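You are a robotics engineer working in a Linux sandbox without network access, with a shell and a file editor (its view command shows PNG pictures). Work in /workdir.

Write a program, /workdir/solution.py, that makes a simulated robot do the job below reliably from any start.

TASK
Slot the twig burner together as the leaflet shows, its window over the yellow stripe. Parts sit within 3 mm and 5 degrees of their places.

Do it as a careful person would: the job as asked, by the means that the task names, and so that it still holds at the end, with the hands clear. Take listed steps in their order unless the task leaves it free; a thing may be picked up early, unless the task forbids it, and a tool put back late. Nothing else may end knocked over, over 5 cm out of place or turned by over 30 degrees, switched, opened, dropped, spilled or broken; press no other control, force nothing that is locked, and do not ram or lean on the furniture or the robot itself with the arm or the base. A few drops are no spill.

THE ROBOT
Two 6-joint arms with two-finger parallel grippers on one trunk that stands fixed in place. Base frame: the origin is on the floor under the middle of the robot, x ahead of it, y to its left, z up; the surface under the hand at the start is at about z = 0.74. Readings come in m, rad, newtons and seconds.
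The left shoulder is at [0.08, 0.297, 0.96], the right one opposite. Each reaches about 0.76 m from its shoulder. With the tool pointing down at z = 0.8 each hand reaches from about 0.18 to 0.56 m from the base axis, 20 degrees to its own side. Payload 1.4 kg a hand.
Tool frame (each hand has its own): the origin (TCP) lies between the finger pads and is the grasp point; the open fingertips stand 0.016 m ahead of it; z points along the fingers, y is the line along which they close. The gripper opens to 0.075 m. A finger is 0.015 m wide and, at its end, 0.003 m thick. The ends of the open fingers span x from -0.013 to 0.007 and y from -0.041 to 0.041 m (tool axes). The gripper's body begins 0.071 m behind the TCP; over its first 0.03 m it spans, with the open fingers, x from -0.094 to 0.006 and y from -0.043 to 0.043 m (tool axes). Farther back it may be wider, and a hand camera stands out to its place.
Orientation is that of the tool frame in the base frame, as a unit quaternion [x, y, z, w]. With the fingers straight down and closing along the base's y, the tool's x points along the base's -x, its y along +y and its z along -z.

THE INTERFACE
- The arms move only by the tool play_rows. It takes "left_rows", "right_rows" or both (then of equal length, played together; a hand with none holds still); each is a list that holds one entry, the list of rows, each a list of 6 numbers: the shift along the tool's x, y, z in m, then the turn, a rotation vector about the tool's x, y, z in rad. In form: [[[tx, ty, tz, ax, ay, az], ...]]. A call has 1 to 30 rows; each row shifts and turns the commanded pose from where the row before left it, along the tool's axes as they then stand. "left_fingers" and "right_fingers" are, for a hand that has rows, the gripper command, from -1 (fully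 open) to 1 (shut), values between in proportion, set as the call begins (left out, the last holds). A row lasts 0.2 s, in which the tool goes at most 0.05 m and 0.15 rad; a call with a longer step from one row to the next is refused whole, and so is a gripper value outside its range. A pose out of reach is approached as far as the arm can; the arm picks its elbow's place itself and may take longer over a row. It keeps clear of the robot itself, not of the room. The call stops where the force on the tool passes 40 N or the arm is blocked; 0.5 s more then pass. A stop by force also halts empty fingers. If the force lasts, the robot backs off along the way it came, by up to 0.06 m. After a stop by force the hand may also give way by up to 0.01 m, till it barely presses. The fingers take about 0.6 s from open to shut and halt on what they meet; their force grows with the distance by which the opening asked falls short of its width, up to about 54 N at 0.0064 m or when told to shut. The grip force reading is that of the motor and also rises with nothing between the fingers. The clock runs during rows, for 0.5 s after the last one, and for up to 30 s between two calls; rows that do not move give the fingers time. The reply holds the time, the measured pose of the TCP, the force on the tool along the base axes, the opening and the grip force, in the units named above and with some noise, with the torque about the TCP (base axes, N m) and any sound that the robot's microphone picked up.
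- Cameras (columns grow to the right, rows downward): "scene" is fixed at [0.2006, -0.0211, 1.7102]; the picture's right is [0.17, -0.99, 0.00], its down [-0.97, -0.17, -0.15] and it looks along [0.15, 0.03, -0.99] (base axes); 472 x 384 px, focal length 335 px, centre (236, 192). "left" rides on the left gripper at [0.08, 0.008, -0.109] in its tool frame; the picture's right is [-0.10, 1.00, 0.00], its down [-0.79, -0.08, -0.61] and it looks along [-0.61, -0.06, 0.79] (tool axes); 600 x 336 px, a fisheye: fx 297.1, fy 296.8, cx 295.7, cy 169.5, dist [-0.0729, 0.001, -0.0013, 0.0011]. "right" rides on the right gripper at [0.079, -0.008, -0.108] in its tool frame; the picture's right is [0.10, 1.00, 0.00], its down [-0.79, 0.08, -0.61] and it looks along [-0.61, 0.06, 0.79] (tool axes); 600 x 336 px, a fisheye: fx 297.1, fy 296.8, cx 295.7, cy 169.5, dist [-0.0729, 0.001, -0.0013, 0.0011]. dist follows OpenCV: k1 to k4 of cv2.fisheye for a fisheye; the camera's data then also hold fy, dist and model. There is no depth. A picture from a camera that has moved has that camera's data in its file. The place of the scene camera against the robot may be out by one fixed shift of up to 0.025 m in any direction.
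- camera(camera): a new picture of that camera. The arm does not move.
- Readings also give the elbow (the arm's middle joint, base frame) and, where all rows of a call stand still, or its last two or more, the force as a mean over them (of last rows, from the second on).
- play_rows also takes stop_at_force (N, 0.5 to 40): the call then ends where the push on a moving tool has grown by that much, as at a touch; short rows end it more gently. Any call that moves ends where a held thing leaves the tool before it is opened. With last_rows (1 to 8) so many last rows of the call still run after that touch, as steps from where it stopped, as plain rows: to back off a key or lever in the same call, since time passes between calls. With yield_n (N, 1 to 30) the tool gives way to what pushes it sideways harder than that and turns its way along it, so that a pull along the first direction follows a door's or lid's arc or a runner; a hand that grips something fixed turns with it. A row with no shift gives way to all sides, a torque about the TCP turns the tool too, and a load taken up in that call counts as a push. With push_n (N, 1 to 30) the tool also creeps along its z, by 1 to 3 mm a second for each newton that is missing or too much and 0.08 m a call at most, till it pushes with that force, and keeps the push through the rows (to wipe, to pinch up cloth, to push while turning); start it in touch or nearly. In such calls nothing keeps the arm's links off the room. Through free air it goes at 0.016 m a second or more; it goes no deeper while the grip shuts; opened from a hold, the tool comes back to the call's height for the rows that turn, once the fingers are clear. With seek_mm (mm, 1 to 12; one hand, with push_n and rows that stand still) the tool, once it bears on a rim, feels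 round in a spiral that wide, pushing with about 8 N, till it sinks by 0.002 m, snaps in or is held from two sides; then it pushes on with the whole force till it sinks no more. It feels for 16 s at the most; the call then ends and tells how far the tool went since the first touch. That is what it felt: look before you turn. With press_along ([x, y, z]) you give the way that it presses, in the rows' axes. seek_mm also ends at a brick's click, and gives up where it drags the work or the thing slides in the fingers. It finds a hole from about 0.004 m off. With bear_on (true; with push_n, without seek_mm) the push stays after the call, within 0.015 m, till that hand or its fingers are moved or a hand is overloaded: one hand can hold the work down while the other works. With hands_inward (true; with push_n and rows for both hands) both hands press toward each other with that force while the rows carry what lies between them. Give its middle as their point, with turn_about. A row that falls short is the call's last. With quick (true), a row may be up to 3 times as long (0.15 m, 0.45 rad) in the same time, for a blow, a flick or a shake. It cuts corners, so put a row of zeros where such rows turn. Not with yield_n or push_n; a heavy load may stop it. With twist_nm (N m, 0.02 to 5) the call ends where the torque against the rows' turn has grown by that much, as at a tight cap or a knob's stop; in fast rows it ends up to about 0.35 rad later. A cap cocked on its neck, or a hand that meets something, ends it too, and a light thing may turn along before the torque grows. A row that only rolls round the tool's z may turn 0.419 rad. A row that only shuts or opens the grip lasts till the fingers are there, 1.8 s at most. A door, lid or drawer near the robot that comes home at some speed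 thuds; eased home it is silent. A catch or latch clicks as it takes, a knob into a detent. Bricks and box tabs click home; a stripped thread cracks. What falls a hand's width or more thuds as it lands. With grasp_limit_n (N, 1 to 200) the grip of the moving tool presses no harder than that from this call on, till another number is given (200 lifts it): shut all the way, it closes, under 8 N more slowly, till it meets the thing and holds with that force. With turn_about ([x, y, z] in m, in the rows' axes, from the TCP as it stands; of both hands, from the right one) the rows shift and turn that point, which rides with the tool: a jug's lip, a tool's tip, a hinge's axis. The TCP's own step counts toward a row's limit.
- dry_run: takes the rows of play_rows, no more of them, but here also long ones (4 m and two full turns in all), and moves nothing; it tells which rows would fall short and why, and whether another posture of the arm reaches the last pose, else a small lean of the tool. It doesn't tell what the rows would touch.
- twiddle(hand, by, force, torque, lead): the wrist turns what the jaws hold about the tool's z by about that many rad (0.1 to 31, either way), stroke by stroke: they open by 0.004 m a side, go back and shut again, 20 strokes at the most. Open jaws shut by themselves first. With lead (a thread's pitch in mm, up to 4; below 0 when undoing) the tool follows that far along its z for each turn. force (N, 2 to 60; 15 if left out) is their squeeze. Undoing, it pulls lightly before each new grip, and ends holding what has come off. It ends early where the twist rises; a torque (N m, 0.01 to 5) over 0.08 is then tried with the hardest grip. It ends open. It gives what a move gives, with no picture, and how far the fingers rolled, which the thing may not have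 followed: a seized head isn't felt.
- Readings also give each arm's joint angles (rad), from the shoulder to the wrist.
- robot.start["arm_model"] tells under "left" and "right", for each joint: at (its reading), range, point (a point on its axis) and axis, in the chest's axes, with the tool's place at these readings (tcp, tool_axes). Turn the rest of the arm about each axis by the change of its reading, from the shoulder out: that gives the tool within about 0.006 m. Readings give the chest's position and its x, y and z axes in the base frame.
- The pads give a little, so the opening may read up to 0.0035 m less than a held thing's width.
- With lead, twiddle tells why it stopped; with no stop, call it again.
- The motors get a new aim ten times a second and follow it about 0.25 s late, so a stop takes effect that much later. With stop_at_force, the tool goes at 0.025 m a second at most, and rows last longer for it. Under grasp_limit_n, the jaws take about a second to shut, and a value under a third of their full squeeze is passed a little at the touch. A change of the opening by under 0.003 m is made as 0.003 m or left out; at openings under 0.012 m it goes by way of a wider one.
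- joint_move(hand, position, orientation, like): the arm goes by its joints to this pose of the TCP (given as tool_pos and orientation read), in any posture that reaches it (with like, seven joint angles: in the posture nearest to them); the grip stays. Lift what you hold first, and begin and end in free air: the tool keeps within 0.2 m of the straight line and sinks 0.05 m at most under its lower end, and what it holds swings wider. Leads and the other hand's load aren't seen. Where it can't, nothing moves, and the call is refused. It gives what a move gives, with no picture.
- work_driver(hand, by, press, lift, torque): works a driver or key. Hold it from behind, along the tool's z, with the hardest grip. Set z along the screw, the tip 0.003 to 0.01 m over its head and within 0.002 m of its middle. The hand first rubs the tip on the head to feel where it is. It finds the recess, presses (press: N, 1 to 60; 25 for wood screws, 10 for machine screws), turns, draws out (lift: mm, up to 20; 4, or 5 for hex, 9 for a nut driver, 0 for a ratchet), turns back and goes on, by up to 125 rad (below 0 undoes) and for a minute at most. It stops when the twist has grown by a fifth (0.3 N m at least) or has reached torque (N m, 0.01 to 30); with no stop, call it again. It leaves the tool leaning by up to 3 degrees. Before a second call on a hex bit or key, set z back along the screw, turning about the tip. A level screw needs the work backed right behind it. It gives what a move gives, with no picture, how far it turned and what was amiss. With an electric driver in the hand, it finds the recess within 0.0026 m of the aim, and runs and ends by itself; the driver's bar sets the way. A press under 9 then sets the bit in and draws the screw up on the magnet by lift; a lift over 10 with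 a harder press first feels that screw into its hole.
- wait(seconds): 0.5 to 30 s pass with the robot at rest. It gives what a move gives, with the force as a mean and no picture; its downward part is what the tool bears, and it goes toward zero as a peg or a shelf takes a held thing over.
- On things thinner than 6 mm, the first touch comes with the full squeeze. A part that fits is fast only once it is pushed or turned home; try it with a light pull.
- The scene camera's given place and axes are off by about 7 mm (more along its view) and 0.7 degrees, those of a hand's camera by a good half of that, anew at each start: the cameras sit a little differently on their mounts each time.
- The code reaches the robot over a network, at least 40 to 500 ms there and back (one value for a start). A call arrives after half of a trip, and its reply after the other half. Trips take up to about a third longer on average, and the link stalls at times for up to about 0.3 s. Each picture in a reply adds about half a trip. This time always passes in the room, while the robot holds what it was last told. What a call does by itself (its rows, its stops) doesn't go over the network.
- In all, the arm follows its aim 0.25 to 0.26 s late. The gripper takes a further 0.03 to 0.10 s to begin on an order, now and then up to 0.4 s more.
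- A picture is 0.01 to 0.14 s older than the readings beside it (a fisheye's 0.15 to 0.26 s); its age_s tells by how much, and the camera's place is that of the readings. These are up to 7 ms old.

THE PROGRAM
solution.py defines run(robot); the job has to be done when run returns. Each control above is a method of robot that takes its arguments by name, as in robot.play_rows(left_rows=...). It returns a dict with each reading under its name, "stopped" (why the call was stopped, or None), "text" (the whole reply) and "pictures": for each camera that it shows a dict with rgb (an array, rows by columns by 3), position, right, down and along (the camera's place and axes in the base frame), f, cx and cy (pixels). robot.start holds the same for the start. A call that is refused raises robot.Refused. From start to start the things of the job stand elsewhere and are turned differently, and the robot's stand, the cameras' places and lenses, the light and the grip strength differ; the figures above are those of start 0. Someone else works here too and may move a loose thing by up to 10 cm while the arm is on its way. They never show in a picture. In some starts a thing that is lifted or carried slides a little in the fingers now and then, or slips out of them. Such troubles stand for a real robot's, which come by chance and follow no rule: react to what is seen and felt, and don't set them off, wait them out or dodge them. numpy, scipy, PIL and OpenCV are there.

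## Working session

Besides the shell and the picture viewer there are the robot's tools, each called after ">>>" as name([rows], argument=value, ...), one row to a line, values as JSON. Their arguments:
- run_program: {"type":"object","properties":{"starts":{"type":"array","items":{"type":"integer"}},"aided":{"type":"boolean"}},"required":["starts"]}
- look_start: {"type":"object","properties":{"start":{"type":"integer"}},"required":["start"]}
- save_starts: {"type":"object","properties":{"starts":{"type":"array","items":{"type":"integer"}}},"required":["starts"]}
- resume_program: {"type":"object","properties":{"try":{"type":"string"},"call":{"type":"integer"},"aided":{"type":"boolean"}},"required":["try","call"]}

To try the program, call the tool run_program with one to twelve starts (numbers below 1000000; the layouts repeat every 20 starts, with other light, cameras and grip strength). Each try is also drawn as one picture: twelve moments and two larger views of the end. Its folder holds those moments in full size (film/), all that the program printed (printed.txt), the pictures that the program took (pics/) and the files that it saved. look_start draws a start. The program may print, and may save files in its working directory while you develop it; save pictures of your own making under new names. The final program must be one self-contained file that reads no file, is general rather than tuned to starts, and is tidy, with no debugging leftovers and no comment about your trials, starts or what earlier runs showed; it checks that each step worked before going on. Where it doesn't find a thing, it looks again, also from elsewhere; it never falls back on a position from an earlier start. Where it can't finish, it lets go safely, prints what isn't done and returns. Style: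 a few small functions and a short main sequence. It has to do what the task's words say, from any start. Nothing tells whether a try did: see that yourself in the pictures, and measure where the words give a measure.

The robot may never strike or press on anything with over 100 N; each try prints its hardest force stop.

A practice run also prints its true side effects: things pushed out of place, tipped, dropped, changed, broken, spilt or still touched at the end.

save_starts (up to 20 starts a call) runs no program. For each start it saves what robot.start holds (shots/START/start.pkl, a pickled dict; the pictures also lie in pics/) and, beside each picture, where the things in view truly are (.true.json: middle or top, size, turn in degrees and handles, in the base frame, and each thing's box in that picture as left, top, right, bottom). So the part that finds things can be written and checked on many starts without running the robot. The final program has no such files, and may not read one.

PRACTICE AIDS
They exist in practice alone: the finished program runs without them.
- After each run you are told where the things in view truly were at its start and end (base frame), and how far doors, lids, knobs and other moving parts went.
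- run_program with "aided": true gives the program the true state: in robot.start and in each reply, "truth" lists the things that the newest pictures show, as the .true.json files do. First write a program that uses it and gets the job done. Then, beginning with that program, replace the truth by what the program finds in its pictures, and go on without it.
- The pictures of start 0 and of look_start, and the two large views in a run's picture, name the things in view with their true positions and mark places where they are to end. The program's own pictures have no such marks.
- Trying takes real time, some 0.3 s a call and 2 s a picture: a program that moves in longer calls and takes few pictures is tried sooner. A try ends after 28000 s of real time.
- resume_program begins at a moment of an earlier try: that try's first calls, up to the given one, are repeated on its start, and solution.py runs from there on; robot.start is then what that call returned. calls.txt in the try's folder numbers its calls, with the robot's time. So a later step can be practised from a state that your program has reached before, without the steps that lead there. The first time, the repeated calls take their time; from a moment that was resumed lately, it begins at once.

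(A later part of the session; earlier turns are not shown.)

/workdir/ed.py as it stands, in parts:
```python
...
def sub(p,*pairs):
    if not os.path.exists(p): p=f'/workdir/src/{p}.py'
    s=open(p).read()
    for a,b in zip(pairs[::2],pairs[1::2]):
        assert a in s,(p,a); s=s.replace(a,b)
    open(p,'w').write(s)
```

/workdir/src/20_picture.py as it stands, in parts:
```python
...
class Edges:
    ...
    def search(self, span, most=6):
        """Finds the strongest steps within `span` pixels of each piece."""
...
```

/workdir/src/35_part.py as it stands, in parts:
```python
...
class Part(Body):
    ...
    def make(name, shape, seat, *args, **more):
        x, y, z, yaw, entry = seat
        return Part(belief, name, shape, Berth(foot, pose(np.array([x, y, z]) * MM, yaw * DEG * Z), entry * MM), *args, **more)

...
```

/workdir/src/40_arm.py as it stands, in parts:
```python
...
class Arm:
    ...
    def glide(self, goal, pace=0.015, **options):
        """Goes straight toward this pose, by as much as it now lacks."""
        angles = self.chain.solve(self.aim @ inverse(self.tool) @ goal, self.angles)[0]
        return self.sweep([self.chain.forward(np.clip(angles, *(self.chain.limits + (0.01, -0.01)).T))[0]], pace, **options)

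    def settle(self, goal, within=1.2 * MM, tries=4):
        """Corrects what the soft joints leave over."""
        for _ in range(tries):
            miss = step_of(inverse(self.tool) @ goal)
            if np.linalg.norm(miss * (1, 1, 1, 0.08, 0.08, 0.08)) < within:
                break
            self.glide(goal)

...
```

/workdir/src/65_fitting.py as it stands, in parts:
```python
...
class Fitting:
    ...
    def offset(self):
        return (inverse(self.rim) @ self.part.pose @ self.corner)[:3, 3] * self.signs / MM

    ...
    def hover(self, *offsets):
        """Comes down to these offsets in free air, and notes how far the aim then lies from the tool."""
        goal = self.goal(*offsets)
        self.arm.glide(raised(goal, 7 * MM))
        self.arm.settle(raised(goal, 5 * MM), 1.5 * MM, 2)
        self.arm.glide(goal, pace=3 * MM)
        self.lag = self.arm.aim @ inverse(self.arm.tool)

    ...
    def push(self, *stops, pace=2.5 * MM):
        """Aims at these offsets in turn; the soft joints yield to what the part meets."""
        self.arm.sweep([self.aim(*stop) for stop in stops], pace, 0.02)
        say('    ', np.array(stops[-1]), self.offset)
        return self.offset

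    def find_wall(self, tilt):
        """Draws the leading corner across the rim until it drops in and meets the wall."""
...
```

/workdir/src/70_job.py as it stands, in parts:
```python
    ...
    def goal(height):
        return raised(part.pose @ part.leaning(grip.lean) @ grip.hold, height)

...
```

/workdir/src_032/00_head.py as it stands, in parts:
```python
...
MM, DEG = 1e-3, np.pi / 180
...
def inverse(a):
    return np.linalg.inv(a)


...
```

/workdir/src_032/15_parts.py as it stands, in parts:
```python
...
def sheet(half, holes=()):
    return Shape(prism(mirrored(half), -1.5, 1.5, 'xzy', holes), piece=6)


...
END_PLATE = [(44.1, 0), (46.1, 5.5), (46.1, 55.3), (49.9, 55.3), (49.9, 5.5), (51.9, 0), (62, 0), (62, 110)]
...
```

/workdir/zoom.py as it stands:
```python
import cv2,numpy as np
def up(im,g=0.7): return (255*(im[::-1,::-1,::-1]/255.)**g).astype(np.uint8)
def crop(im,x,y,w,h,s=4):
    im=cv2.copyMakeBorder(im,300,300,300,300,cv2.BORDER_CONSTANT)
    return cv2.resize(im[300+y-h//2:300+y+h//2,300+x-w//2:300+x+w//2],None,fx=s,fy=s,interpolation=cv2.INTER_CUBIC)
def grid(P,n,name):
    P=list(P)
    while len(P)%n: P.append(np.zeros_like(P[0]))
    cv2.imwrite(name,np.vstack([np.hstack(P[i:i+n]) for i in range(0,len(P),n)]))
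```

```bash
cd /workdir && cat src/70_job.py; cat build.py devtail.py res.py res3.py; ps aux | grep bs.py | head
```

```text
# ---------------------------------------------------------------- finding

def withdraw(bench):
    """Lifts the hands over whatever may stand about, and parks them."""
    for arm in bench.arms:
        if arm.tool[2, 3] < 0.93:
            arm.glide(raised(arm.tool, 0.93 - arm.tool[2, 3]))
    bench.wary = True
    for arm in bench.arms:
        park(bench, arm)


def locate(bench, missing, overhead=True):
    """Searches the table for these things, with the fixed camera and then with those on the hands."""
    withdraw(bench)
    if overhead:
        picture = bench.snap(bench.overhead)
        if bench.leaflet.place is None:
            edge = bench.chart(picture, bench.overhead).leaflet() @ pose(turn=24 * DEG * Y)
            bench.leaflet.put(inverse(bench.overhead.pose) @ edge, doubt(3, 1), bench.overhead)
        missing = [thing for thing in missing if not bench.search(picture, bench.overhead, thing)]
    for spot, arm in product(((0.32, 0.1), (0.26, 0.2), (0.42, 0.2), (0.3, 0.28)), bench.arms):
        if missing and not arm.held:
            x, y = spot + bench.rng.uniform(-0.03, 0.03, 2)
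            with suppress(Trouble):
                go(bench, arm, pointing((x, y * arm.sign, 0.97), 0, 0), 0.075)
            picture = bench.snap(arm)
            missing = [thing for thing in missing if not bench.search(picture, arm, thing)]
            park(bench, arm)
    if missing:
        raise Trouble(f'the {missing[0].name} is not to be found')
    bench.wary = False


def survey(bench):
    """Finds everything, and learns from the foot plate how far each arm is from its readings."""
    things = [bench.foot] + bench.combs + [bench.parts[7], bench.parts[0]]
    for arm in bench.arms:
        bench.sight(bench.lenses[arm], arm, arm)
    locate(bench, things)
    bench.wary = True
    for arm in bench.arms:
        for _ in range(4):
            watch(bench, arm, [bench.foot], bench.foot.pose[:3, 3])
            picture = bench.snap(arm)
            if bench.search(picture, arm, bench.foot, moved=False) and bench.sight(picture, arm, bench.foot):
                break
        else:
            raise Trouble(f'the {arm.side} camera does not find the foot plate')
        with suppress(Trouble):
            go(bench, arm, pointing((0.33, 0.17 * arm.sign, 0.98), 0, 0))
        bench.look(arm, arm, *things, *bench.parts)
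        park(bench, arm)
    bench.wary, bench.surveyed = False, True


def base_of(part):
    return part.berth.base if part.berth else part


def in_place(bench, arm, part, shift):
    """Looks at a part that waits to be taken, allowing for a shift; tells whether it is still there (None: hidden)."""
    bench.jog(base_of(part), shift)
    seen = bench.look(arm, base_of(part), part)
    return seen[base_of(part)] is not False and seen[part]


def find_again(bench, arm, part):
    """Looks closely at a part that waits to be taken, and tells whether it is about where it is believed to be."""
    for shift, bodies in ((3, [part]), (14, [part, base_of(part)])):
        watch(bench, arm, bodies, carry(part.pose, part.height * Z))
        if in_place(bench, arm, part, shift):
            return True
    return False


def seek(bench, part):
    """Finds a part that has slipped from the fingers."""
    withdraw(bench)
    bench.wary = False
    arm = min(bench.arms, key=lambda arm: np.linalg.norm(arm.tool[:3, 3] - part.pose[:3, 3]))
    if part.slot is None:
        return locate(bench, [part])
    part.berth = part.slot
    bench.rack(part.slot.base)
    if not find_again(bench, arm, part):
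        part.berth = None
        raise Trouble(f'the {part.name} has fallen')


# ---------------------------------------------------------------- taking

def choose_grip(bench, part):
    grip = best_grip(bench, part, part.seat)
    if grip is None:
        raise Trouble(f'no hand reaches both the {part.name} and its place')
    park(bench, bench.other(grip.arm))
    return grip


def close_in(bench, part, grip, opening):
    """Brings the open fingers round a part, looking again on the way; tells whether it stayed where it was."""
    def goal(height):
        return raised(part.pose @ part.leaning(grip.lean) @ grip.hold, height)

    go(bench, grip.arm, goal(part.hold + 0.025), opening)
    for height, shift in ((part.hold + 0.006, 1.5), (0, 0.7)):
        if in_place(bench, grip.arm, part, shift) is False or not grip.arm.glide(goal(height)):
            return False
        grip.arm.settle(goal(height))
    if in_place(bench, grip.arm, part, 0.7) is False:
        return False
    grip.arm.settle(goal(0))
    return True


def take(bench, part):
    """One try at taking a part up; returns the grip if it worked."""
    if not find_again(bench, choose_grip(bench, part).arm, part):
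        return None
    grip = choose_grip(bench, part)
    arm, opening = grip.arm, min(grip.span + 0.022, 0.075)
    with suppress(Trouble):
        if close_in(bench, part, grip, opening):
            arm.grip(0)
            note('gripped', arm, part)
            if abs(arm.opening - grip.span) < 0.002 + 0.03 * grip.span:
                lift(bench, part, grip)
                return grip
            arm.grip(opening)
    part.failed.append(arm.posture(part.pose @ part.leaning(grip.lean) @ grip.hold))


def lift(bench, part, grip):
    """Raises a part that has just been gripped, and so centred between the pads, out of what it stands in."""
    arm, clear = grip.arm, raised(grip.arm.tool, headroom(bench, part))
    part.home = part.slot or part.home or Berth(bench.foot, inverse(bench.foot.pose) @ part.pose, 6 * MM)
    off = step_of(inverse(arm.tool) @ part.pose @ part.leaning(grip.lean) @ grip.hold) * (1, 0, 1, 0, 1, 0)
    part.hand_to(arm, stepped(np.eye(4), off) @ inverse(grip.hold), doubt((1.5, 0.25, 1.5), (0.25 + abs(grip.lean) / 4, 1.5, 0.3)))
    part.berth = None
    arm.glide(clear, rest=2)
    arm.settle(clear, 4 * MM, 2)
    check_hold(bench, arm)
    note('lifted', arm, part)


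def check_hold(bench, arm, *eyes):
    """Sees how the held part now sits in the fingers."""
    arm.held.loosen(0.7 * SLIDE)
    for eye in (arm,) + eyes:
        bench.look(eye, arm.held)


def pick(bench, part):
    for turn in range(5):
        grip = take(bench, part)
        if grip:
            return grip
        locate(bench, [base_of(part)], overhead=turn % 2 == 0)
    raise Trouble(f'the {part.name} could not be taken up')


# ---------------------------------------------------------------- fitting

def fit(bench, part, berth, flip=np.eye(4)):
    """Sets a held part into a berth and lets go."""
    fitting, arm = Fitting(bench, part, berth, flip), part.holder
    for _ in range(5):
        if not fitting.eyes:
            go(bench, arm, fitting.goal(0, 20 * (fitting.cornered and part.slot is not None), 20))
            check_hold(bench, arm)
            fitting.post_lookout()
            checkpoint(bench, 'fit ' + part.name)
        if not fitting.line_up():
            locate(bench, [berth.base])
            fitting.eyes = []
            continue
        if fitting.insert():
            bench.jog(berth.base, 0.5)
            check_hold(bench, arm, *fitting.eyes[:-1])
            note('tried', arm, part)
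            if sits(part, berth):
                return release(bench, fitting)
        fitting.back_out()
        check_hold(bench, arm)
        note('missed', arm, part)
    part.failed.append(arm.posture(fitting.goal(0, 0, -fitting.depth)))
    raise Trouble(f'the {part.name} does not go in')


def let_go(arm):
    """Takes the strain out of the arm, so that the hand does not spring away, opens it and lifts it."""
    arm.held.leave_hand()
    arm.sweep([raised(arm.read, 2 * MM)], 0.045, 0.14)
    arm.grip(min(arm.grasp + 0.013, 0.075))
    arm.glide(raised(arm.tool, 0.045))


def release(bench, fitting):
    part, arm = fitting.part, fitting.arm
    let_go(arm)
    part.loosen(doubt(0.6, (3 if part in bench.parts[1:5] else 0.7, 0.5, 0.5)))
    for eye in fitting.eyes:
        bench.look(eye, part)
    note('left', arm, part)
    if sits(part, fitting.berth) and fitting.berth in (part.seat, part.slot):
        part.berth = fitting.berth
    park(bench, bench.other(arm))


def liner_tops(bench, arm):
    """How far from the middle of the burner the top of each liner is seen to be."""
    liners = bench.parts[1:3]
    for _ in range(3):
        watch(bench, arm, liners, carry(bench.foot.pose, 0.11 * Z))
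        bench.jog(bench.foot, 0.5)
        for liner in liners:
            liner.put(liner.seat.place @ pose(turn=np.sign(liner.seat.place[1, 3]) * 3.5 * DEG * X), doubt(0.4, (4, 0.3, 0.4)), bench.foot)
        seen = bench.look(arm, *liners)
        if all(seen[liner] for liner in liners):
            break
    return [carry(inverse(bench.foot.pose) @ liner.pose, liner.height * Z)[1] for liner in liners]


def right_liners(bench):
    """Looks whether a liner has tipped inward, and pushes it back with the shut fingers."""
    arm = min(bench.arms, key=lambda arm: np.linalg.norm(arm.tool[:3, 3] - bench.foot.pose[:3, 3]))
    park(bench, bench.other(arm))
    for _ in range(4):
        tops = liner_tops(bench, arm)
        say('  liner tops', np.array(tops) / MM)
        top = min(tops, key=abs)
        if abs(top) > 0.029:
            return
        start, end = (bench.foot.pose @ pointing((0, y, 0.123), 0, 15) for y in (top - 0.019 * np.sign(top), 0.024 * np.sign(top)))
        go(bench, arm, raised(start, 0.035), 0)
        arm.glide(start)
        arm.settle(start, 2 * MM)
        arm.glide(end, pace=1.5 * MM)
        arm.glide(end, pace=1.5 * MM)
        arm.glide(raised(arm.tool, 0.04))
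    raise Trouble('a liner does not stand upright')


def inspect(bench):
    """Looks the burner over from two sides; a part that does not sit in its place is no longer counted as done."""
    enclosed = bench.parts[:3] if bench.parts[4].done else bench.parts[:1] if bench.parts[2].done else []
    placed, seen = [part for part in bench.parts if part.done and part not in enclosed], []
    bench.jog(bench.foot, 1)
    for part in placed:
        part.loosen(doubt(1.2, (2.5 if part in bench.parts[1:5] else 0.7, 0.7, 0.5)))
    for arm in bench.arms:
        if watch(bench, arm, [bench.foot] + placed[-4:], carry(bench.foot.pose, 0.1 * Z)):
            seen.append(bench.look(arm, *placed[::-1]))
        park(bench, arm)
    for part in placed:
        found = {look[part] for look in seen}
        note('inspected', arm, part)
        if False in found and True not in found or not sits(part, part.seat):
            part.berth = None


# ---------------------------------------------------------------- the job

def assemble(bench, part):
    """Takes a part to its place; if it slips from the fingers, finds it again."""
    try:
        fit(bench, part, part.seat, pick(bench, part).flip)
    except Slip:
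        say('  * slip', part.name, step_of(part.pose)[:3] / MM)
        part.leave_hand()
        checkpoint(bench, 'slip ' + part.name)
        seek(bench, part)


def free_hands(bench):
    """Puts back what is held and parks the hands."""
    for arm in bench.arms:
        with suppress(Trouble, Slip, bench.robot.Refused):
            if arm.held:
                fit(bench, arm.held, arm.held.home)
        with suppress(Slip, bench.robot.Refused):
            if arm.held:
                arm.glide(raised(arm.tool, TABLE - arm.held.pose[2, 3]), stop_at_force=10)
        if arm.held:
            let_go(arm)
    with suppress(Trouble, bench.robot.Refused):
        withdraw(bench)
    bench.wary = False


def build(bench):
    """Goes on with the first part that is not in its place, and ends with a look at the whole."""
    for _ in range(2 * len(bench.parts)):
        done = [part.done for part in bench.parts]
        if done != sorted(done, reverse=True) and any(done[max(done.index(False), 4) + 1:]):
            raise Trouble(f'the {bench.parts[done.index(False)].name} has left its place under other parts')
        part = bench.parts[done.index(False)]
        if part in (bench.parts[5], bench.parts[7]):
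            right_liners(bench)
        checkpoint(bench, 'pick ' + part.name)
        assemble(bench, part)
        if bench.parts[-1].done:
            inspect(bench)
        if all(part.done for part in bench.parts):
            return


def run(robot):
    bench = Bench(robot)
    for _ in range(4):
        try:
            inspect(bench) if bench.surveyed else survey(bench)
            build(bench)
            break
        except (Trouble, robot.Refused) as trouble:
            print(f'Setback: {trouble}.')
            say('  * setback', trouble)
        finally:
            free_hands(bench)
    for part in bench.parts:
        if not part.done:
            print(f'Not done: the {part.name} is not in its place.')
"""build.py [final] | [resume TRY MARK script]"""
import sys,glob,pickle,base64,zlib,numpy as np
src=''.join(open(f).read() for f in sorted(glob.glob('/workdir/src/[0-8]*.py')))
if sys.argv[1:2]!=['final']:
    extra='RESUME = None\n'
    if sys.argv[1:2]==['resume']:
        d=pickle.load(open(glob.glob(f'/workdir/runs/{sys.argv[2]}*/dev.pkl')[0],'rb'))
        name,call,state=[m for m in d['marks'] if m[0]==sys.argv[3]][-1]
        for p in d['start']['pictures'].values(): p['rgb']=np.zeros_like(p['rgb'])
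        extra='RESUME = %r\nMARK = %r\n'%(base64.b64encode(zlib.compress(pickle.dumps(dict(start=d['start'],state=state,call=call)))).decode(),name)+open(sys.argv[4]).read()
        print('call',call)
    elif sys.argv[1:2]==['with']: extra+=open(sys.argv[2]).read()
    src+='\n'+extra+open('/workdir/devtail.py').read()
open('/workdir/solution.py','w').write(src); compile(src,'s','exec')


# ================================================================ development only
import pickle, time, traceback, base64, zlib
np.set_printoptions(precision=1, suppress=True, linewidth=220)
DEV = dict(calls=0, pics=0, looks=[], marks=[], bench=None, log=open('log.txt', 'w'), truth={})
def say(*a): print(*a, file=DEV['log'], flush=True)
def snapshot(b):
    def keep(o): return {k: (v.copy() if isinstance(v, np.ndarray) else v) for k, v in vars(o).items() if isinstance(v, (np.ndarray, float, int, bool, str)) or v is None}
    A = [dict(keep(a), chain=keep(a.chain), reply={k: v for k, v in a.reply.items() if k not in ('pictures', 'truth', 'arm_model')}, held=a.held and a.held.name) for a in b.arms]
    B = [dict(keep(o), holder=o.holder and o.holder.side, at=None if not getattr(o, 'berth', None) else 'seat' if o.done else 'slot') for o in [b.foot] + b.combs + b.parts + [b.leaflet, b.overhead]]
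    return dict(arms=A, bodies=B, cover=b.belief.cover.copy(), extra=keep(b))
def restore(b, s):
    bodies = [b.foot] + b.combs + b.parts + [b.leaflet, b.overhead]
    for a, d in zip(b.arms, s['arms']):
        d = dict(d); vars(a.chain).update(d.pop('chain')); held = d.pop('held')
        vars(a).update({k: (v.copy() if isinstance(v, np.ndarray) else v) for k, v in d.items()}); a.held = next((o for o in bodies if o.name == held), None); a.shape = hand_shape(a.opening / MM)
    for o, d in zip(bodies, s['bodies']):
        vars(o).update({k: v for k, v in d.items() if k == 'place'}); o.holder = next((a for a in b.arms if a.side == d['holder']), None)
        if isinstance(o, Part): o.berth = getattr(o, d['at']) if d.get('at') else None if 'at' in d or d['taken'] and not d['done'] else o.seat if d['done'] else o.slot
    b.belief.cover = s['cover'].copy(); vars(b).update(s['extra'])
def checkpoint(b, name):
    DEV['marks'].append((name, DEV['calls'], snapshot(b))); say('== mark', name, 'call', DEV['calls'])
def note(tag, arm, part):
    b = DEV['bench']; e = step_of(inverse(facing(part, part.seat)) @ part.pose)
    sd = np.sqrt(np.diag(b.belief.spread(adjoint(inverse(part.pose)) @ (part.slopes() - b.foot.slopes()))))
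    g = step_of(pose(part.height * Z) @ inverse(pose(part.height * Z))) if not part.holder else None
    say('  >', tag, 'off', e[:3] / MM, e[3:] / DEG, 'sd', sd[:3] / MM, sd[3:] / DEG, 'F', np.array(arm.reply.get(arm.side + '_mean force', arm.reply[arm.side + '_contact_force'])), 'w', arm.opening, 'lag', (arm.read - arm.aim)[:3, 3] / MM,
        'tcp in part', (inverse(part.pose) @ arm.tool)[:3, 3] / MM, 'call', DEV['calls'])
def detail(f):
    R = f.rim[:3, :3]; now = step_of(inverse(f.rim) @ f.part.pose @ f.corner); a = f.arm
    top = (inverse(f.rim) @ a.tool)[:3, 3] / MM
    lag = step_of(inverse(f.rim) @ a.aim @ inverse(a.read) @ f.rim)
    return 'rot (%.1f %.1f %.1f)' % tuple(now[3:] / DEG) + ' lag (%.0f %.0f %.0f / %.1f %.1f %.1f)' % tuple(np.r_[lag[:3] / MM, lag[3:] / DEG]) + ' F (%.1f %.1f %.1f)' % tuple(R.T @ a.reply.get(a.side + '_mean force', a.reply[a.side + '_contact_force'])) + ' sg %d %d' % tuple(f.signs[:2])
class Spy:
    def __init__(s, robot): s.robot = robot; s.start = robot.start; s.Refused = robot.Refused
    def __getattr__(s, name):
        def call(**kw):
            r = getattr(s.robot, name)(**kw); DEV['calls'] += 1
            for x in r.get('truth') or []: DEV['truth'].setdefault(x['name'], {})[DEV['calls']] = DEV['truth'].get(x['name'], {}).get(DEV['calls'], []) + [x]
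            if name == 'camera': DEV['pics'] += 1
            odd = [l for l in r['text'].split('\n') if not l.startswith(('left_', 'right_', 'time_s', 'chest', 'truth')) and 'joints allow' not in l]
            if name != 'camera' and (r['stopped'] or any(odd)): say('  !', DEV['calls'], name, ' '.join(odd)[:200])
            return r
        return call
_snap, _sight = Bench.snap, Bench.sight
def snap(b, arm):
    p = _snap(b, arm); DEV['looks'].append(dict(call=DEV['calls'], side=arm.side, state=snapshot(b), data=p.data, seen=[]))
    say(''); print('look', len(DEV['looks']) - 1, arm.side[0], end=' ', file=DEV['log'])
    return p
_match, _ematch = Bench.match, Edges.match
def ematch(e, *a): _ematch(e, *a); DEV['edges'] = e
def match(b, *a, **k):
    DEV['edges'] = None; m = _match(b, *a, **k); k or DEV.setdefault('matches', []).append((m, DEV['edges'])); return m
Bench.match, Edges.match = match, ematch
def sight(b, picture, arm, body, *a, **k):
    DEV['matches'] = []; before = inverse(arm.camera()[0]) @ (arm.tool if body is arm else body.pose)
    r = _sight(b, picture, arm, body, *a, **k); m, e = DEV['matches'][0]; tag = ''
    if len(DEV['matches']) > 1:
        w = DEV['matches'][1][0]
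        if w.count > 25 and w.quality > max(m.quality + 0.1, 0.6): tag = f' SLID{m.quality:.2f}'; m, e = DEV['matches'][1]
    d = step_of(inverse(before) @ inverse(arm.camera()[0]) @ (arm.tool if body is arm else body.pose))
    name = getattr(body, 'name', 'fingers')
    if m.count:
        print(f"| {name} {'ok' if r else 'NO'} n{m.count} q{m.quality:.2f} d{np.linalg.norm(d[:3]) / MM:.1f}/{np.linalg.norm(d[3:]) / DEG:.1f}{tag}", end=' ', file=DEV['log'])
        if DEV['looks']: DEV['looks'][-1]['seen'].append((name, r, e.pixel + e.across * (e.slope @ e.step)[:, None], e.along, e.met))
    return r
Bench.snap, Bench.sight = snap, sight
_say = say
def say(*a): _say('\n' + a[0], *a[1:]) if a[0] and DEV.get('open') else _say(*a); DEV['open'] = not a[0]
_init = Bench.__init__
def init(b, robot):
    if RESUME:
        s = pickle.loads(zlib.decompress(base64.b64decode(RESUME))); robot.start = s['start']; DEV['calls'] = s['call']
    _init(b, robot); DEV['bench'] = b
    if RESUME: restore(b, s['state'])
Bench.__init__ = init
_run = run
def run(robot):
    spy = Spy(robot); t = time.process_time()
    try: (RESUME_RUN if RESUME else _run)(spy)
    except Exception: say('\n'.join(l for l in traceback.format_exc().split('\n') if 'File' in l or 'Error' in l or 'Trouble:' in l)); print(traceback.format_exc().split('\n')[-2])
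    start = {k: v for k, v in spy.start.items() if k != 'truth'}
    pickle.dump(dict(start=start, looks=DEV['looks'], marks=DEV['marks'], truth=DEV['truth']), open('dev.pkl', 'wb'))
    print('calls', DEV['calls'], 'pics', DEV['pics'], 'cpu', round(time.process_time() - t))
def RESUME_RUN(robot):
    b = Bench(robot); what, name = MARK.split(' ', 1); b.surveyed = True
    p = b.parts[[p.name for p in b.parts].index(name)]
    try:
        if what == 'fit': p.home = p.slot; fit(b, p, p.seat, inverse(b.foot.pose @ p.seat.place) @ facing(p, p.seat))
        if what == 'slip': seek(b, p)
        build(b)
    finally: free_hands(b)
def RESUME_RUN(robot):
    b = Bench(robot); what, name = MARK.split(' ', 1)
    p = b.parts[[p.name for p in b.parts].index(name)]
    if what == 'fit': fit(b, p, p.seat, inverse(b.foot.pose @ p.seat.place) @ facing(p, p.seat))
    else: assemble(b, p)
    if name == 'plain plate': assemble(b, b.parts[6])
agent     8851  0.0  0.0   4320  2668 ?        S    18:13   0:00 grep bs.py
```

```bash
cd /workdir && cat t31.py lay.py lay_t.py st.py ed.py; cat sm lg fa
```

```text
from st import *
import dev
b=bench_at('034_start113',mark='pick plain plate'); p=b.parts[5]; berth=p.seat
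print(step_of(b.foot.pose),step_of(p.pose))
options = list(product(range(0, 360, 180), range(-25, 71, 5), (0,-25,25,-45,45)))
holds = np.array([p.grip(*o) for o in options])
def parts(arm,tools,lift):
    angles, room = arm.postures(np.concatenate([tools, raised(tools, lift)]))
    gap = clearance(b, arm, angles, 0.023, [p, b.other(arm)], fingers=False)
    return room.reshape(2,-1),gap.reshape(2,-1),angles.reshape(2,-1,6)
for arm in b.arms:
    P=parts(arm,p.pose@holds,headroom(b,p))
    S=[parts(arm,berth.base.pose@berth.place@pose(turn=f*DEG*Z)@holds,berth.entry+0.02) for f in (0,180)]
    print(arm.side,arm.chain.limits.T)
    for i,o in enumerate(options):
        if o[2]==0 and o[1]%10==0 and (P[0][:,i].min()>-0.3 or max(s[0][:,i].min() for s in S)>-0.3): print(o,'pick',P[0][:,i],P[1][:,i].min().round(3),'seat',[(s[0][:,i],s[1][:,i].min().round(3)) for s in S if s[0][:,i].max()>-1])
print()
arm=b.arms[0]
for pitch in (40,45,50,55,60):
  for sh in (-30,-15,0,15,30):
    h=p.grip(0,pitch,sh); t=[berth.base.pose@berth.place@pose(turn=f*DEG*Z)@h for f in (0,180)]
    for tt in t:
        an,room=arm.postures(np.array([tt,raised(tt,0.13),raised(tt,0.12)]))
        if room[0]<0: continue
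        balls=arm.balls(an[0],0.023)
        g={o.name:box_gap(balls[:9+len(HAND_BALLS)],[o.box]) for o in b.bodies if o is not p}; k=min(g,key=g.get)
        print(pitch,sh,room,k,round(g[k],3),'fingers',min((round(box_gap(balls,[o.box]),3),o.name) for o in b.bodies if o is not p))
"""offline benches for the 20 layouts"""
from st import *
from t7 import things
RUNS={0:40,2:42,3:43,5:45,6:46,7:47,8:48,9:49,10:50,11:51,12:52,13:53}
def layout(i,errors=None):
    if i in RUNS: b=bench_at(f'026_start{RUNS[i]}',mark='pick fire grate')
    else:
        b=bench_at('026_start42',mark='pick fire grate'); T=things(i)
        at=lambda n,dy: pose((*T[n][0]['centre'][:2],TABLE),(T[n][0]['yaw']+dy)*DEG*Z)
        b.foot.place=at('burner foot plate',90); b.parts[0].place=at('fire grate',90); b.parts[7].place=at('flue top',0)
        for c in b.combs: c.place=at(c.name,90); b.rack(c)
        if 'leaflet' in T: b.leaflet.place=at('leaflet',90)@pose((-0.1,0,0),24*DEG*Y)
        else: b.leaflet.place=pose((b.foot.place[0,3]+.2,b.foot.place[1,3],TABLE),24*DEG*Y)
    if errors is not None:
        rng=np.random.default_rng(errors)
        for a in b.arms: a.errors[:6]=rng.normal(size=6)*0.02*(errors>0); a.refresh()
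    return b
def each(b):
    for p in b.parts:
        yield p
        p.place=b.foot.pose@p.seat; p.taken=p.done=True
if __name__=='__main__':
    for i in range(20):
        b=layout(i); out=[]
        for p in each(b):
            w=grips(b,p,b.foot.pose@p.seat)
            out.append((w[0][0].side[0]+'%d/%d/%d r%.2f g%d'%(*w[0][3][:4],w[0][3][4]*1e3) if w else '--').ljust(20))
        print(str(i).ljust(2),''.join(out))
import dev, lay, sys
from lay import *
L=[]
dev.say=lambda *a: L.append(a)
for i in range(20):
    b=layout(i); out=[]
    for p in b.parts:
        g=best_grip(b,p,p.seat)
        out.append((g.arm.side[0]+'%d/%d/%d/%d %.1f %.1f'%L[-1][2] if g else '--').ljust(23))
        p.place=b.foot.pose@p.seat.place; p.berth=p.seat
    print(str(i).ljust(2),''.join(out[k] for k in (0,1,3,5,6,7,8,9)))
from dev import *
_t=open('/workdir/devtail.py').read(); exec(_t[_t.index('def restore'):_t.index('def checkpoint')])
def runof(run): return pickle.load(open(glob.glob(f'/workdir/runs/{run}*/dev.pkl')[0],'rb'))
def bench_at(run,look=-1,mark=None):
    d=runof(run)
    class R: start=d['start']
    b=Bench(R); restore(b,[m for m in d['marks'] if m[0]==mark][-1][2] if mark else d['looks'][look]['state']); return b
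import os
def sub(p,*pairs):
    if not os.path.exists(p): p=f'/workdir/src/{p}.py'
    s=open(p).read()
    for a,b in zip(pairs[::2],pairs[1::2]):
        assert a in s,(p,a); s=s.replace(a,b)
    open(p,'w').write(s)
#!/usr/bin/env python3
"""sm RUN: one summary for each try"""
import sys,glob,re
for d in sorted(glob.glob(f'/workdir/runs/{sys.argv[1]}*'),key=lambda d:int(d.split('start')[1])):
    out=[];g=''
    for l in open(d+'/log.txt'):
        if l.startswith('== mark pick'): out.append('\n  ' if len(sys.argv)>2 else ' |'); out.append(''.join(w[0] for w in l.split()[3:-2]).upper()+'@'+l.split()[-1]+' ')
        elif l.startswith('  grip '): g=re.findall(r'[-\d.]+',l); g=f'{l.split()[1][0]}{g[1]}'+(f'/{g[2]}' if g[2]!='0' else '')+(f'L{g[3]}' if g[3]!='0' and '026' not in d else '')
        elif '> gripped' in l: out.append(g)
        elif '> missed' in l: out.append('x')
        elif l.startswith('  search') and len(out): out.append(' S:'+l.split()[1][0]+re.findall(r'-?\d\.\d+',l)[0]+' ')
        elif l.startswith('  !'):
            m=re.search(r'\(row \d+: ([^;)]*)|hand\): ([^;]*)',l); t=(m.group(1) or m.group(2))[:26] if m else l[8:70].strip()
            if t not in ''.join(out[-3:]): out.append(' !'+l.split()[1]+' '+t+' ')
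        elif 'liner tops' in l: out.append(' tops'+re.sub(r'\s+',' ',l[12:]).strip())
        elif l.startswith('  *'): out.append(' '+l.strip()+' ')
        elif 'Trouble:' in l or 'Error' in l: out.append(' ## '+l.strip()[-100:])
    print(d.split('/')[-1],''.join(out))
#!/bin/bash
grep -v '^look' runs/$1*/log.txt | grep . | sed 's/  */ /g; s/\[ /\[/g; s/ sd \[[^]]*\] \[[^]]*\]//' | cut -c1-${2:-200}
#!/usr/bin/env python3
"""fa RUN part-substring: the course of each fitting attempt"""
import sys,glob,re
for d in sorted(glob.glob(f'/workdir/runs/{sys.argv[1]}*'),key=lambda d:int(d.split('start')[1])):
    on=False;row=[];n=0
    for l in open(d+'/log.txt'):
        if l.startswith('== mark'): on=sys.argv[2] in l and ('fit' in l); name=l.split()[3][0]; n=0
        elif on and l.startswith('     ') and '[' in l:
            v=re.findall(r'\[([^]]*)\]',l); o=[float(x) for x in v[-1].split()]
            row.append(('V%.1f:'%float(v[0]) if 'side' in l else l.split()[0][0] if l.split()[0][0].isalpha() else '')+'%.0f,%.0f,%.0f'%tuple(o))
        elif on and 'leans' in l: row.append('L%.1f/%.1f'%tuple(float(x) for x in l.split()[1:3]))
        elif on and ('> missed' in l or '> left' in l):
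            n+=1
            if n<=int(sys.argv[3] if len(sys.argv)>3 else 3): print(d.split('start')[1],name,' '.join(row).replace('-0,','0,'),l.split()[1].upper()[0])
            row=[]
```

```bash
cd /workdir && cat > t33.py <<'E'
import sys,glob,re,numpy as np
np.set_printoptions(precision=1,suppress=True,linewidth=200)
R={}
for run in sys.argv[1:]:
  for d in sorted(glob.glob(f'/workdir/runs/{run}*')):
    for l in open(d+'/log.txt'):
        if l.startswith('== mark'): name=' '.join(l.split()[3:-2])
        m=re.search(r'> (tried|left) off \[([^]]*)\] \[([^]]*)\]',l)
        if m: R.setdefault((name,m[1]),[]).append([float(x) for x in (m[2]+' '+m[3]).split()])
for k,v in R.items():
    v=np.array(v); print(k,len(v),'z',np.percentile(v[:,2],[0,10,50,90,100]),'x',np.percentile(abs(v[:,0]),[50,90,100]),'y',np.percentile(abs(v[:,1]),[50,90,100]),'rot',np.percentile(abs(v[:,3:]),90,axis=0))
E
python3 t33.py 032 034; grep -h "flue top\|pot bar" runs/034_start100/*.txt | head; ls runs/034_start100
```

```text
('fire grate', 'tried') 23 z [-0.3 -0.3  0.   0.2  1.5] x [0.6 0.7 0.8] y [0.4 0.5 0.5] rot [0.4 0.4 0.3]
('fire grate', 'left') 23 z [-0.5 -0.4 -0.3 -0.1 -0.1] x [0.3 0.5 0.6] y [0.2 0.5 0.7] rot [0.5 0.2 0.2]
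('left liner', 'tried') 22 z [-1.  -0.6 -0.1  0.2  1.3] x [1.4 2.5 3.3] y [0.3 0.5 0.6] rot [0.6 0.3 0.3]
('left liner', 'left') 22 z [-0.9 -0.5 -0.2  0.2  1.2] x [1.  1.8 2.7] y [0.3 0.6 0.6] rot [0.2 0.4 0.4]
('right liner', 'tried') 23 z [-0.8 -0.5 -0.3  0.2  3.8] x [  0.7   1.7 116.8] y [  0.2   0.8 171.8] rot [0.4 0.5 0.3]
('right liner', 'left') 22 z [-0.5 -0.5 -0.2 -0.   2.4] x [  0.4   1.2 116.6] y [  0.2   0.7 170.8] rot [0.3 0.3 0.3]
('right side plate', 'tried') 20 z [-0.8 -0.   0.2  0.6  1.4] x [0.3 0.7 0.8] y [0.3 0.7 0.8] rot [0.7 0.3 0.4]
('right side plate', 'left') 20 z [-1.4 -0.1  0.1  0.3  0.6] x [0.3 0.6 1.1] y [0.2 0.6 0.8] rot [2.3 0.2 0.5]
('left side plate', 'tried') 23 z [-0.2 -0.2  0.   0.7  1.2] x [0.9 1.6 1.7] y [1.1 3.5 4.4] rot [0.6 0.7 0.4]
('left side plate', 'left') 19 z [-0.5 -0.1  0.   0.6  0.8] x [0.6 1.4 1.9] y [0.6 1.4 2.8] rot [3.6 0.6 0.4]
('plain plate', 'tried') 18 z [-1.4 -1.  -0.3  0.7  1.7] x [0.6 1.4 1.9] y [0.9 1.3 2.4] rot [1.1 0.5 0.9]
('plain plate', 'left') 18 z [-0.9 -0.7 -0.2  0.8  2. ] x [0.6 1.2 2. ] y [0.5 1.3 1.7] rot [0.8 0.5 0.5]
('window plate', 'tried') 19 z [-0.9 -0.3  0.3  1.3  2.9] x [0.4 1.1 1.8] y [1.  1.4 2.5] rot [0.9 0.3 0.3]
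('window plate', 'left') 18 z [-0.1  0.   0.2  0.8  1.3] x [0.4 0.7 1.2] y [0.7 1.4 1.6] rot [0.9 0.3 0.3]
('flue top', 'tried') 20 z [0.6 0.7 1.4 2.  2.7] x [0.3 0.9 1.2] y [0.5 1.  1.8] rot [0.5 0.5 0.2]
('flue top', 'left') 18 z [0.6 0.7 0.9 1.2 1.5] x [0.3 0.7 1. ] y [0.5 0.8 2. ] rot [0.3 0.3 0.3]
('lower pot bar', 'tried') 18 z [-1.4 -1.2 -0.9 -0.4  0.3] x [0.5 1.1 1.2] y [0.3 0.8 0.9] rot [0.3 0.3 0.2]
('lower pot bar', 'left') 18 z [-1.8 -1.4 -1.1 -0.8 -0.6] x [0.4 0.9 1. ] y [0.3 0.7 1. ] rot [0.5 0.3 0.2]
('upper pot bar', 'tried') 17 z [-1.4 -1.3 -0.9 -0.7 -0.5] x [0.2 0.8 1.4] y [0.2 0.6 1. ] rot [0.4 0.3 0.2]
('upper pot bar', 'left') 17 z [-1.5 -1.1 -0.9 -0.7 -0.6] x [0.3 0.9 1.2] y [0.2 0.5 0.9] rot [0.3 0.2 0.2]
  search scene flue top 0.54 [ 342.5 -190.   -85. ]
look 2 l | foot plate ok n296 q0.79 d4.6/0.4 | fingers ok n106 q0.82 d0.1/0.0 | liner comb ok n107 q0.78 d3.0/0.7 | plate comb ok n184 q0.78 d4.8/0.6 | flue top ok n304 q0.76 d3.9/1.2 | fire grate ok n156 q0.73 d2.0/1.0 | left liner ok n68 q0.83 d0.4/0.1 | right liner ok n65 q0.85 d0.5/0.0 | right side plate ok n106 q0.66 d0.8/0.3 | left side plate ok n83 q0.74 d0.2/0.3 | plain plate ok n87 q0.69 d0.4/0.2 | window plate ok n135 q0.71 d0.1/0.2 
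look 4 r | foot plate ok n299 q0.82 d10.6/0.4 | fingers ok n110 q0.75 d0.0/0.0 | liner comb ok n110 q0.74 d0.3/0.1 | plate comb ok n138 q0.74 d0.4/0.1 | bar comb ok n48 q0.82 d2.2/0.8 | flue top ok n336 q0.75 d0.6/0.1 | fire grate ok n14 q0.84 d0.1/0.0 | left liner ok n77 q0.85 d0.1/0.1 | right liner ok n93 q0.77 d0.1/0.1 | right side plate ok n95 q0.84 d0.4/0.1 | left side plate ok n108 q0.82 d0.4/0.1 | plain plate ok n75 q0.82 d0.1/0.0 | window plate ok n142 q0.82 d0.3/0.0 | lower pot bar ok n40 q0.82 d0.1/0.1 | upper pot bar ok n47 q0.81 d0.3/0.1 
== mark pick flue top call 348
look 102 r | foot plate ok n69 q0.80 d0.7/0.1 | flue top ok n317 q0.69 d1.2/0.4 
look 103 r | foot plate ok n49 q0.82 d0.8/0.1 | flue top ok n360 q0.68 d1.1/0.2 
look 104 r | foot plate ok n46 q0.77 d0.4/0.0 | flue top ok n366 q0.68 d0.3/0.1 
look 105 r | foot plate ok n44 q0.81 d0.4/0.0 | flue top ok n348 q0.65 d0.3/0.1 
look 106 r | foot plate ok n40 q0.81 d0.4/0.0 | flue top ok n363 q0.60 d0.3/0.5 
look 107 r | flue top ok n363 q0.67 d0.1/0.1 
calls.txt
dev.pkl
film
film.png
log.txt
pics
printed.txt
solution.py
```

```bash
cd /workdir && for d in runs/03[24]*; do awk -v d=$d '/== mark/{n=$4" "$5" "$6} /> (tried|left|missed)/{ if (n ~ /left side/) {print d, $0}}' $d/log.txt; done | sed 's/  */ /g; s/\[ /\[/g; s/ sd \[[^]]*\] \[[^]]*\]//; s/ F .*//; s/runs.//' | awk '{k=$1; a[k]=a[k]"\n"$0; c[k]++} END{for(k in a) if(c[k]>2) print a[k]}'; cat /tmp/bs.out
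```

```text
032_start91 > tried off [-1.1 -4.4 0.3] [-0.9 0.7 0. ]
032_start91 > missed off [0.8 -3.5 23.2] [-0.5 0.7 0.1]
032_start91 > missed off [7.7 7.4 28.6] [-0.4 0.1 -0.4]
032_start91 > missed off [8.4 5. 28.3] [-0.5 0.1 -0.3]
032_start91 > missed off [10.6 4.5 29.2] [-1.1 -0. -0.3]
032_start91 > missed off [8.8 5.9 29.7] [-0.8 0. -0.2]
032_start91 > missed off [73.1 136. 42.6] [0.3 0.4 5.9]
032_start91 > missed off [72.7 134.7 44. ] [0.3 0.4 6.1]
032_start91 > missed off [74.6 134.3 47.6] [0.1 0. 5.9]
032_start91 > missed off [79.8 134. 49.3] [0. -0.9 6.1]
032_start91 > missed off [74.2 134.6 47.2] [0. -0.2 5.9]

032_start84 > missed off [4.5 -6.4 26.7] [-0.4 0.3 0. ]
032_start84 > tried off [-1.6 -3.4 0.2] [-0.5 0.6 -0.3]
032_start84 > missed off [1.5 -4.2 24.4] [-0.1 0.1 -0.5]
032_start84 > tried off [-1.7 -3.5 0.2] [-0.3 0.7 -0.5]
032_start84 > missed off [-0.5 -4.9 23.5] [-0.6 0.3 -0.3]
032_start84 > tried off [-0.9 -3. -0. ] [-0.5 0.8 -0.1]
032_start84 > left off [-1.1 -2.7 0. ] [-1.2 0.8 0.1]

032_start94 > tried off [-1.7 -3.6 1.2] [-0.6 0.4 -0.4]
032_start94 > missed off [-2.5 -4.6 20.4] [0.2 0.7 -0.3]
032_start94 > missed off [5.6 -7. 25.3] [-0.2 -0.7 -0.1]
032_start94 > tried off [-1.4 -3.1 0.2] [-0.4 0.5 0.2]
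032_start94 > left off [-1.9 -2.8 0.5] [0.4 0.6 0.2]

032_start95 > missed off [5.7 -3.5 25.6] [-0.6 -0.5 0.5]
032_start95 > tried off [-0.9 -0.6 -0.2] [-0.6 0.5 0.7]
032_start95 > left off [-1.3 -0.7 -0.1] [-2.2 0.5 0.5]
```

```bash
cd /workdir && cp -r src src_034b && cat > e9.py <<'E'
from ed import sub
sub('35_part',
"make('plain plate', sheet(END_PLATE), (48, 0, 12, 90, 110), 16, [3], 3),",
"make('plain plate', sheet(END_PLATE), (48, 0, 12, 90, 110), 16, [3], 3, shifts=(0, -12, 12)),",
"(-48, 0, 12, 90, 110), 16, [3], 3),", "(-48, 0, 12, 90, 110), 16, [3], 3, shifts=(0, -12, 12)),",
"(0, 0, 122, 0, 7), 12", "(0, 0, 122.5, 0, 7), 12",
"(0, 0, 129, 0, 13)", "(0, 0, 128, 0, 14)", "(0, 0, 129, 90, 33)", "(0, 0, 128, 90, 33)")
sub('60_plan',
"    return np.where((room > 0.03) & (gap > 0.003), 6 * np.maximum(0.25 - room, 0) + 60 * np.maximum(0.02 - gap, 0) + failures, np.inf)",
"""    cost = np.interp(room, (0, 0.05, 0.25), (3, 1.2, 0)) + np.interp(gap, (0, 0.004, 0.02), (2.5, 1, 0)) + failures
    return np.where((room > 0.01) & (gap > 0), cost, np.inf)""")
sub('65_fitting',
"""    return np.abs(miss).max() < 3.5 and miss[:, 2].mean() < 2""",
"""    return np.all(np.abs(miss) < (4 if berth is part.seat else 9, 4, 4.5)) and miss[:, 2].mean() < 3""",
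'''        """Comes down to these offsets in free air, and notes how far the aim then lies from the tool."""''',
'''        """Comes down to these offsets and tells whether the way was free; if so, notes how far the aim lies from the tool."""''',
"""        self.lag = self.arm.aim @ inverse(self.arm.tool)
""",
"""        free = self.offset[2] < offsets[2] + 5
        if free:
            self.lag = self.arm.aim @ inverse(self.arm.tool)
        return free
""",
"""        self.eyes = [other] * found + [self.arm]
""",
"""        self.eyes, self.lag = [other] * found + [self.arm], self.arm.aim @ inverse(self.arm.tool)
""",
"""        self.arm.glide(self.goal(-3, 2, 11, roll, pitch), pace=8 * MM)
        self.hover(-3, -3, 3, roll, pitch)
        if not self.find_wall((roll, pitch)) or self.push((-3, 0, -6, roll, pitch, 0, 8), (-3, 0, -9, roll, pitch, 0, 3))[2] > -1:
            return
""",
"""        self.arm.settle(self.goal(-3, 6, 22, roll, pitch), 3 * MM, 2)
        self.arm.glide(self.goal(-3, 4, 10, roll, pitch), pace=8 * MM)
        if not self.hover(-3, -3, 3, roll, pitch) or not self.find_wall((roll, pitch)):
            return
        if self.push((-3, 0, -6, roll, pitch, 0, 8), (-3, 0, -9, roll, pitch, 0, 3))[2] > -1:
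            return
""",
"return self.offset[2] < 3 - self.depth", "return self.offset[2] < 3.5 - self.depth")
E
PYTHONPATH=. python3 e9.py && python3 build.py && cat dev.py | head -20; ./fa 034_start1 plain 2 | cut -c1-420
```

```text
import pickle,sys,glob,os,time,json
def load(*names):
    for n in names: exec(compile(open(f'/workdir/src/{n}.py').read(),n,'exec'),globals())
load(*[os.path.basename(f)[:-3] for f in sorted(glob.glob('/workdir/src/[0-8]*.py'))])
from zoom import *
np.set_printoptions(linewidth=200,precision=2,suppress=True)
def pic_of(r): return Picture(list(r['pictures'].values())[0])
def draw(pic,items,s=3,box=None,g=0.7,flip=True):
    """items: list of (Edges,color)"""
    im=(255*(pic.rgb[:,:,::-1]/255.)**g).astype(np.uint8)
    im=cv2.resize(im,None,fx=s,fy=s,interpolation=cv2.INTER_CUBIC)
    for e,col in items:
        for k,(p,a) in enumerate(zip(e.pixel,e.along)):
            c=col if not hasattr(e,'met') or e.met[k]>0.4 else (0,0,255)
            A=((p-0.4*a+0.5)*s-0.5)*16;B=((p+0.4*a+0.5)*s-0.5)*16
            cv2.line(im,tuple(int(v) for v in A),tuple(int(v) for v in B),c,1,cv2.LINE_AA,4)
    if box is not None:
        x,y,w,h=box; im=cv2.copyMakeBorder(im,300*s,300*s,300*s,300*s,0); x=int(x-w/2+300)*s;y=int(y-h/2+300)*s
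        im=im[y:y+h*s,x:x+w*s]
    return np.ascontiguousarray(im[::-1,::-1]) if flip and 'dist' in pic.data else im
100 p s4,-1,4 l4,0,-10 l4,0,-22 l6,0,-35 l6,1,-46 s0,1,-52 V-0.4:0,0,-52 l-1,0,-59 l0,1,-60 s0,0,-52 V-0.2:0,0,-52 l0,0,-59 l0,0,-62 V-0.1:-1,1,-54 l0,1,-61 l0,0,-81 l0,0,-85 l-1,0,-93 l0,0,-98 l-1,1,-109 l-1,1,-110 L
108 p s6,0,2 l6,0,-6 l5,0,-12 l5,0,-22 l5,0,-35 l5,0,-48 V6.4:4,0,-48 s7,0,-54 V6.7:7,0,-54 l6,0,-61 s-3,0,-51 V-2.1:-4,1,-50 s0,1,-54 V0.0:-1,0,-53 l0,0,-57 l0,1,-60 l0,1,-74 l0,1,-85 l1,1,-97 l1,1,-110 l1,1,-110 l2,1,-110 L
109 p s6,1,6 l6,0,-14 l6,0,-22 l5,0,-36 l6,0,-47 s2,0,-52 V6.7:2,0,-53 s8,-1,-52 V6.7:7,0,-53 l8,0,-60 s1,0,-50 V4.2:2,0,-50 s4,0,-50 V6.8:5,1,-51 s6,0,-52 V6.8:7,0,-52 l4,0,-57 l4,1,-60 l1,0,-80 l1,0,-86 l1,0,-92 l1,0,-97 l0,0,-109 l0,0,-110 l-1,0,-111 L
110 p s5,0,4 l5,0,-17 l5,0,-19 l5,0,-24 l7,-1,-35 l6,0,-48 s1,0,-51 V-1.9:0,0,-52 s-2,0,-51 V-0.0:-1,0,-52 l-2,0,-60 V0.0:1,0,-52 s0,0,-50 V-0.1:0,0,-52 l-1,0,-62 l-2,0,-80 l0,0,-84 l-1,1,-94 l-1,1,-95 l0,1,-109 l-1,1,-110 l-1,1,-110 L
111 p s6,0,5 l7,0,-10 l7,0,-21 l7,0,-36 l7,0,-49 V6.3:7,0,-50 l7,0,-62 s0,0,-52 V1.4:0,0,-51 s1,1,-51 V1.1:1,0,-51 l1,0,-57 l1,1,-60 l1,0,-78 l1,0,-79 l0,0,-84 l-1,0,-98 l-1,0,-109 l-1,-1,-111 L
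112 p s5,1,5 l4,1,-9 l4,0,-25 l5,0,-36 l5,0,-47 s3,0,-50 V3.4:3,1,-50 l3,1,-62 s0,0,-51 V0.2:-1,1,-51 l2,1,-57 l2,1,-59 s1,1,-51 V0.0:1,1,-51 l1,1,-58 l1,1,-59 s0,1,-52 V-0.1:1,0,-52 l0,1,-57 l1,1,-60 l-1,0,-74 l0,1,-83 l0,1,-97 l1,1,-109 l0,1,-110 l2,1,-110 M
112 p s5,0,4 l5,0,-8 l4,0,-23 l5,1,-33 l5,1,-46 s1,1,-52 V0.2:1,1,-52 l0,1,-62 V-0.1:0,1,-54 l0,1,-62 l0,1,-76 l1,1,-84 l1,1,-98 l0,2,-110 l0,2,-110 l2,1,-110 L
116 p s5,1,4 l4,2,-3 l5,1,-12 l5,1,-24 l5,1,-34 l4,1,-47 s0,1,-54 V-2.0:0,0,-54 s-2,1,-49 V-1.9:-1,0,-49 l-4,1,-53 l-5,1,-56 l-5,2,-56 s-1,1,-51 V-1.1:-2,1,-51 l-2,1,-54 l-2,2,-59 s-1,1,-46 V-2.0:-2,1,-45 l-2,1,-51 l-2,1,-60 s-2,1,-55 V-0.4:-1,0,-55 l-1,1,-55 l-1,1,-61 l2,0,-71 l0,1,-81 l0,1,-83 l0,1,-98 l0,0,-111 l1,0,-111 L
118 p s7,1,4 l7,0,-8 l8,0,-19 l7,-1,-36 l7,-1,-49 V6.7:7,0,-49 l7,-1,-56 l6,-1,-62 s0,0,-52 V6.8:0,0,-52 s6,0,-50 V6.5:5,1,-50 s7,0,-50 V6.5:7,1,-51 l5,1,-57 l3,1,-64 l2,1,-84 l2,0,-86 l2,1,-94 l1,1,-100 l1,1,-109 l0,1,-110 l0,1,-111 L
119 p s5,1,4 l4,1,-10 l4,0,-20 l4,0,-32 l4,0,-47 s2,0,-52 V0.0:3,0,-52 s0,0,-52 V-2.4:0,0,-52 s-4,0,-51 V-2.0:-3,0,-52 l-4,0,-59 l-3,1,-63 s0,1,-51 V-0.2:0,0,-51 l0,1,-59 l0,1,-61 l-1,1,-73 l1,1,-82 l0,1,-86 l1,1,-99 l1,1,-110 l0,1,-110 l1,1,-110 L
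```

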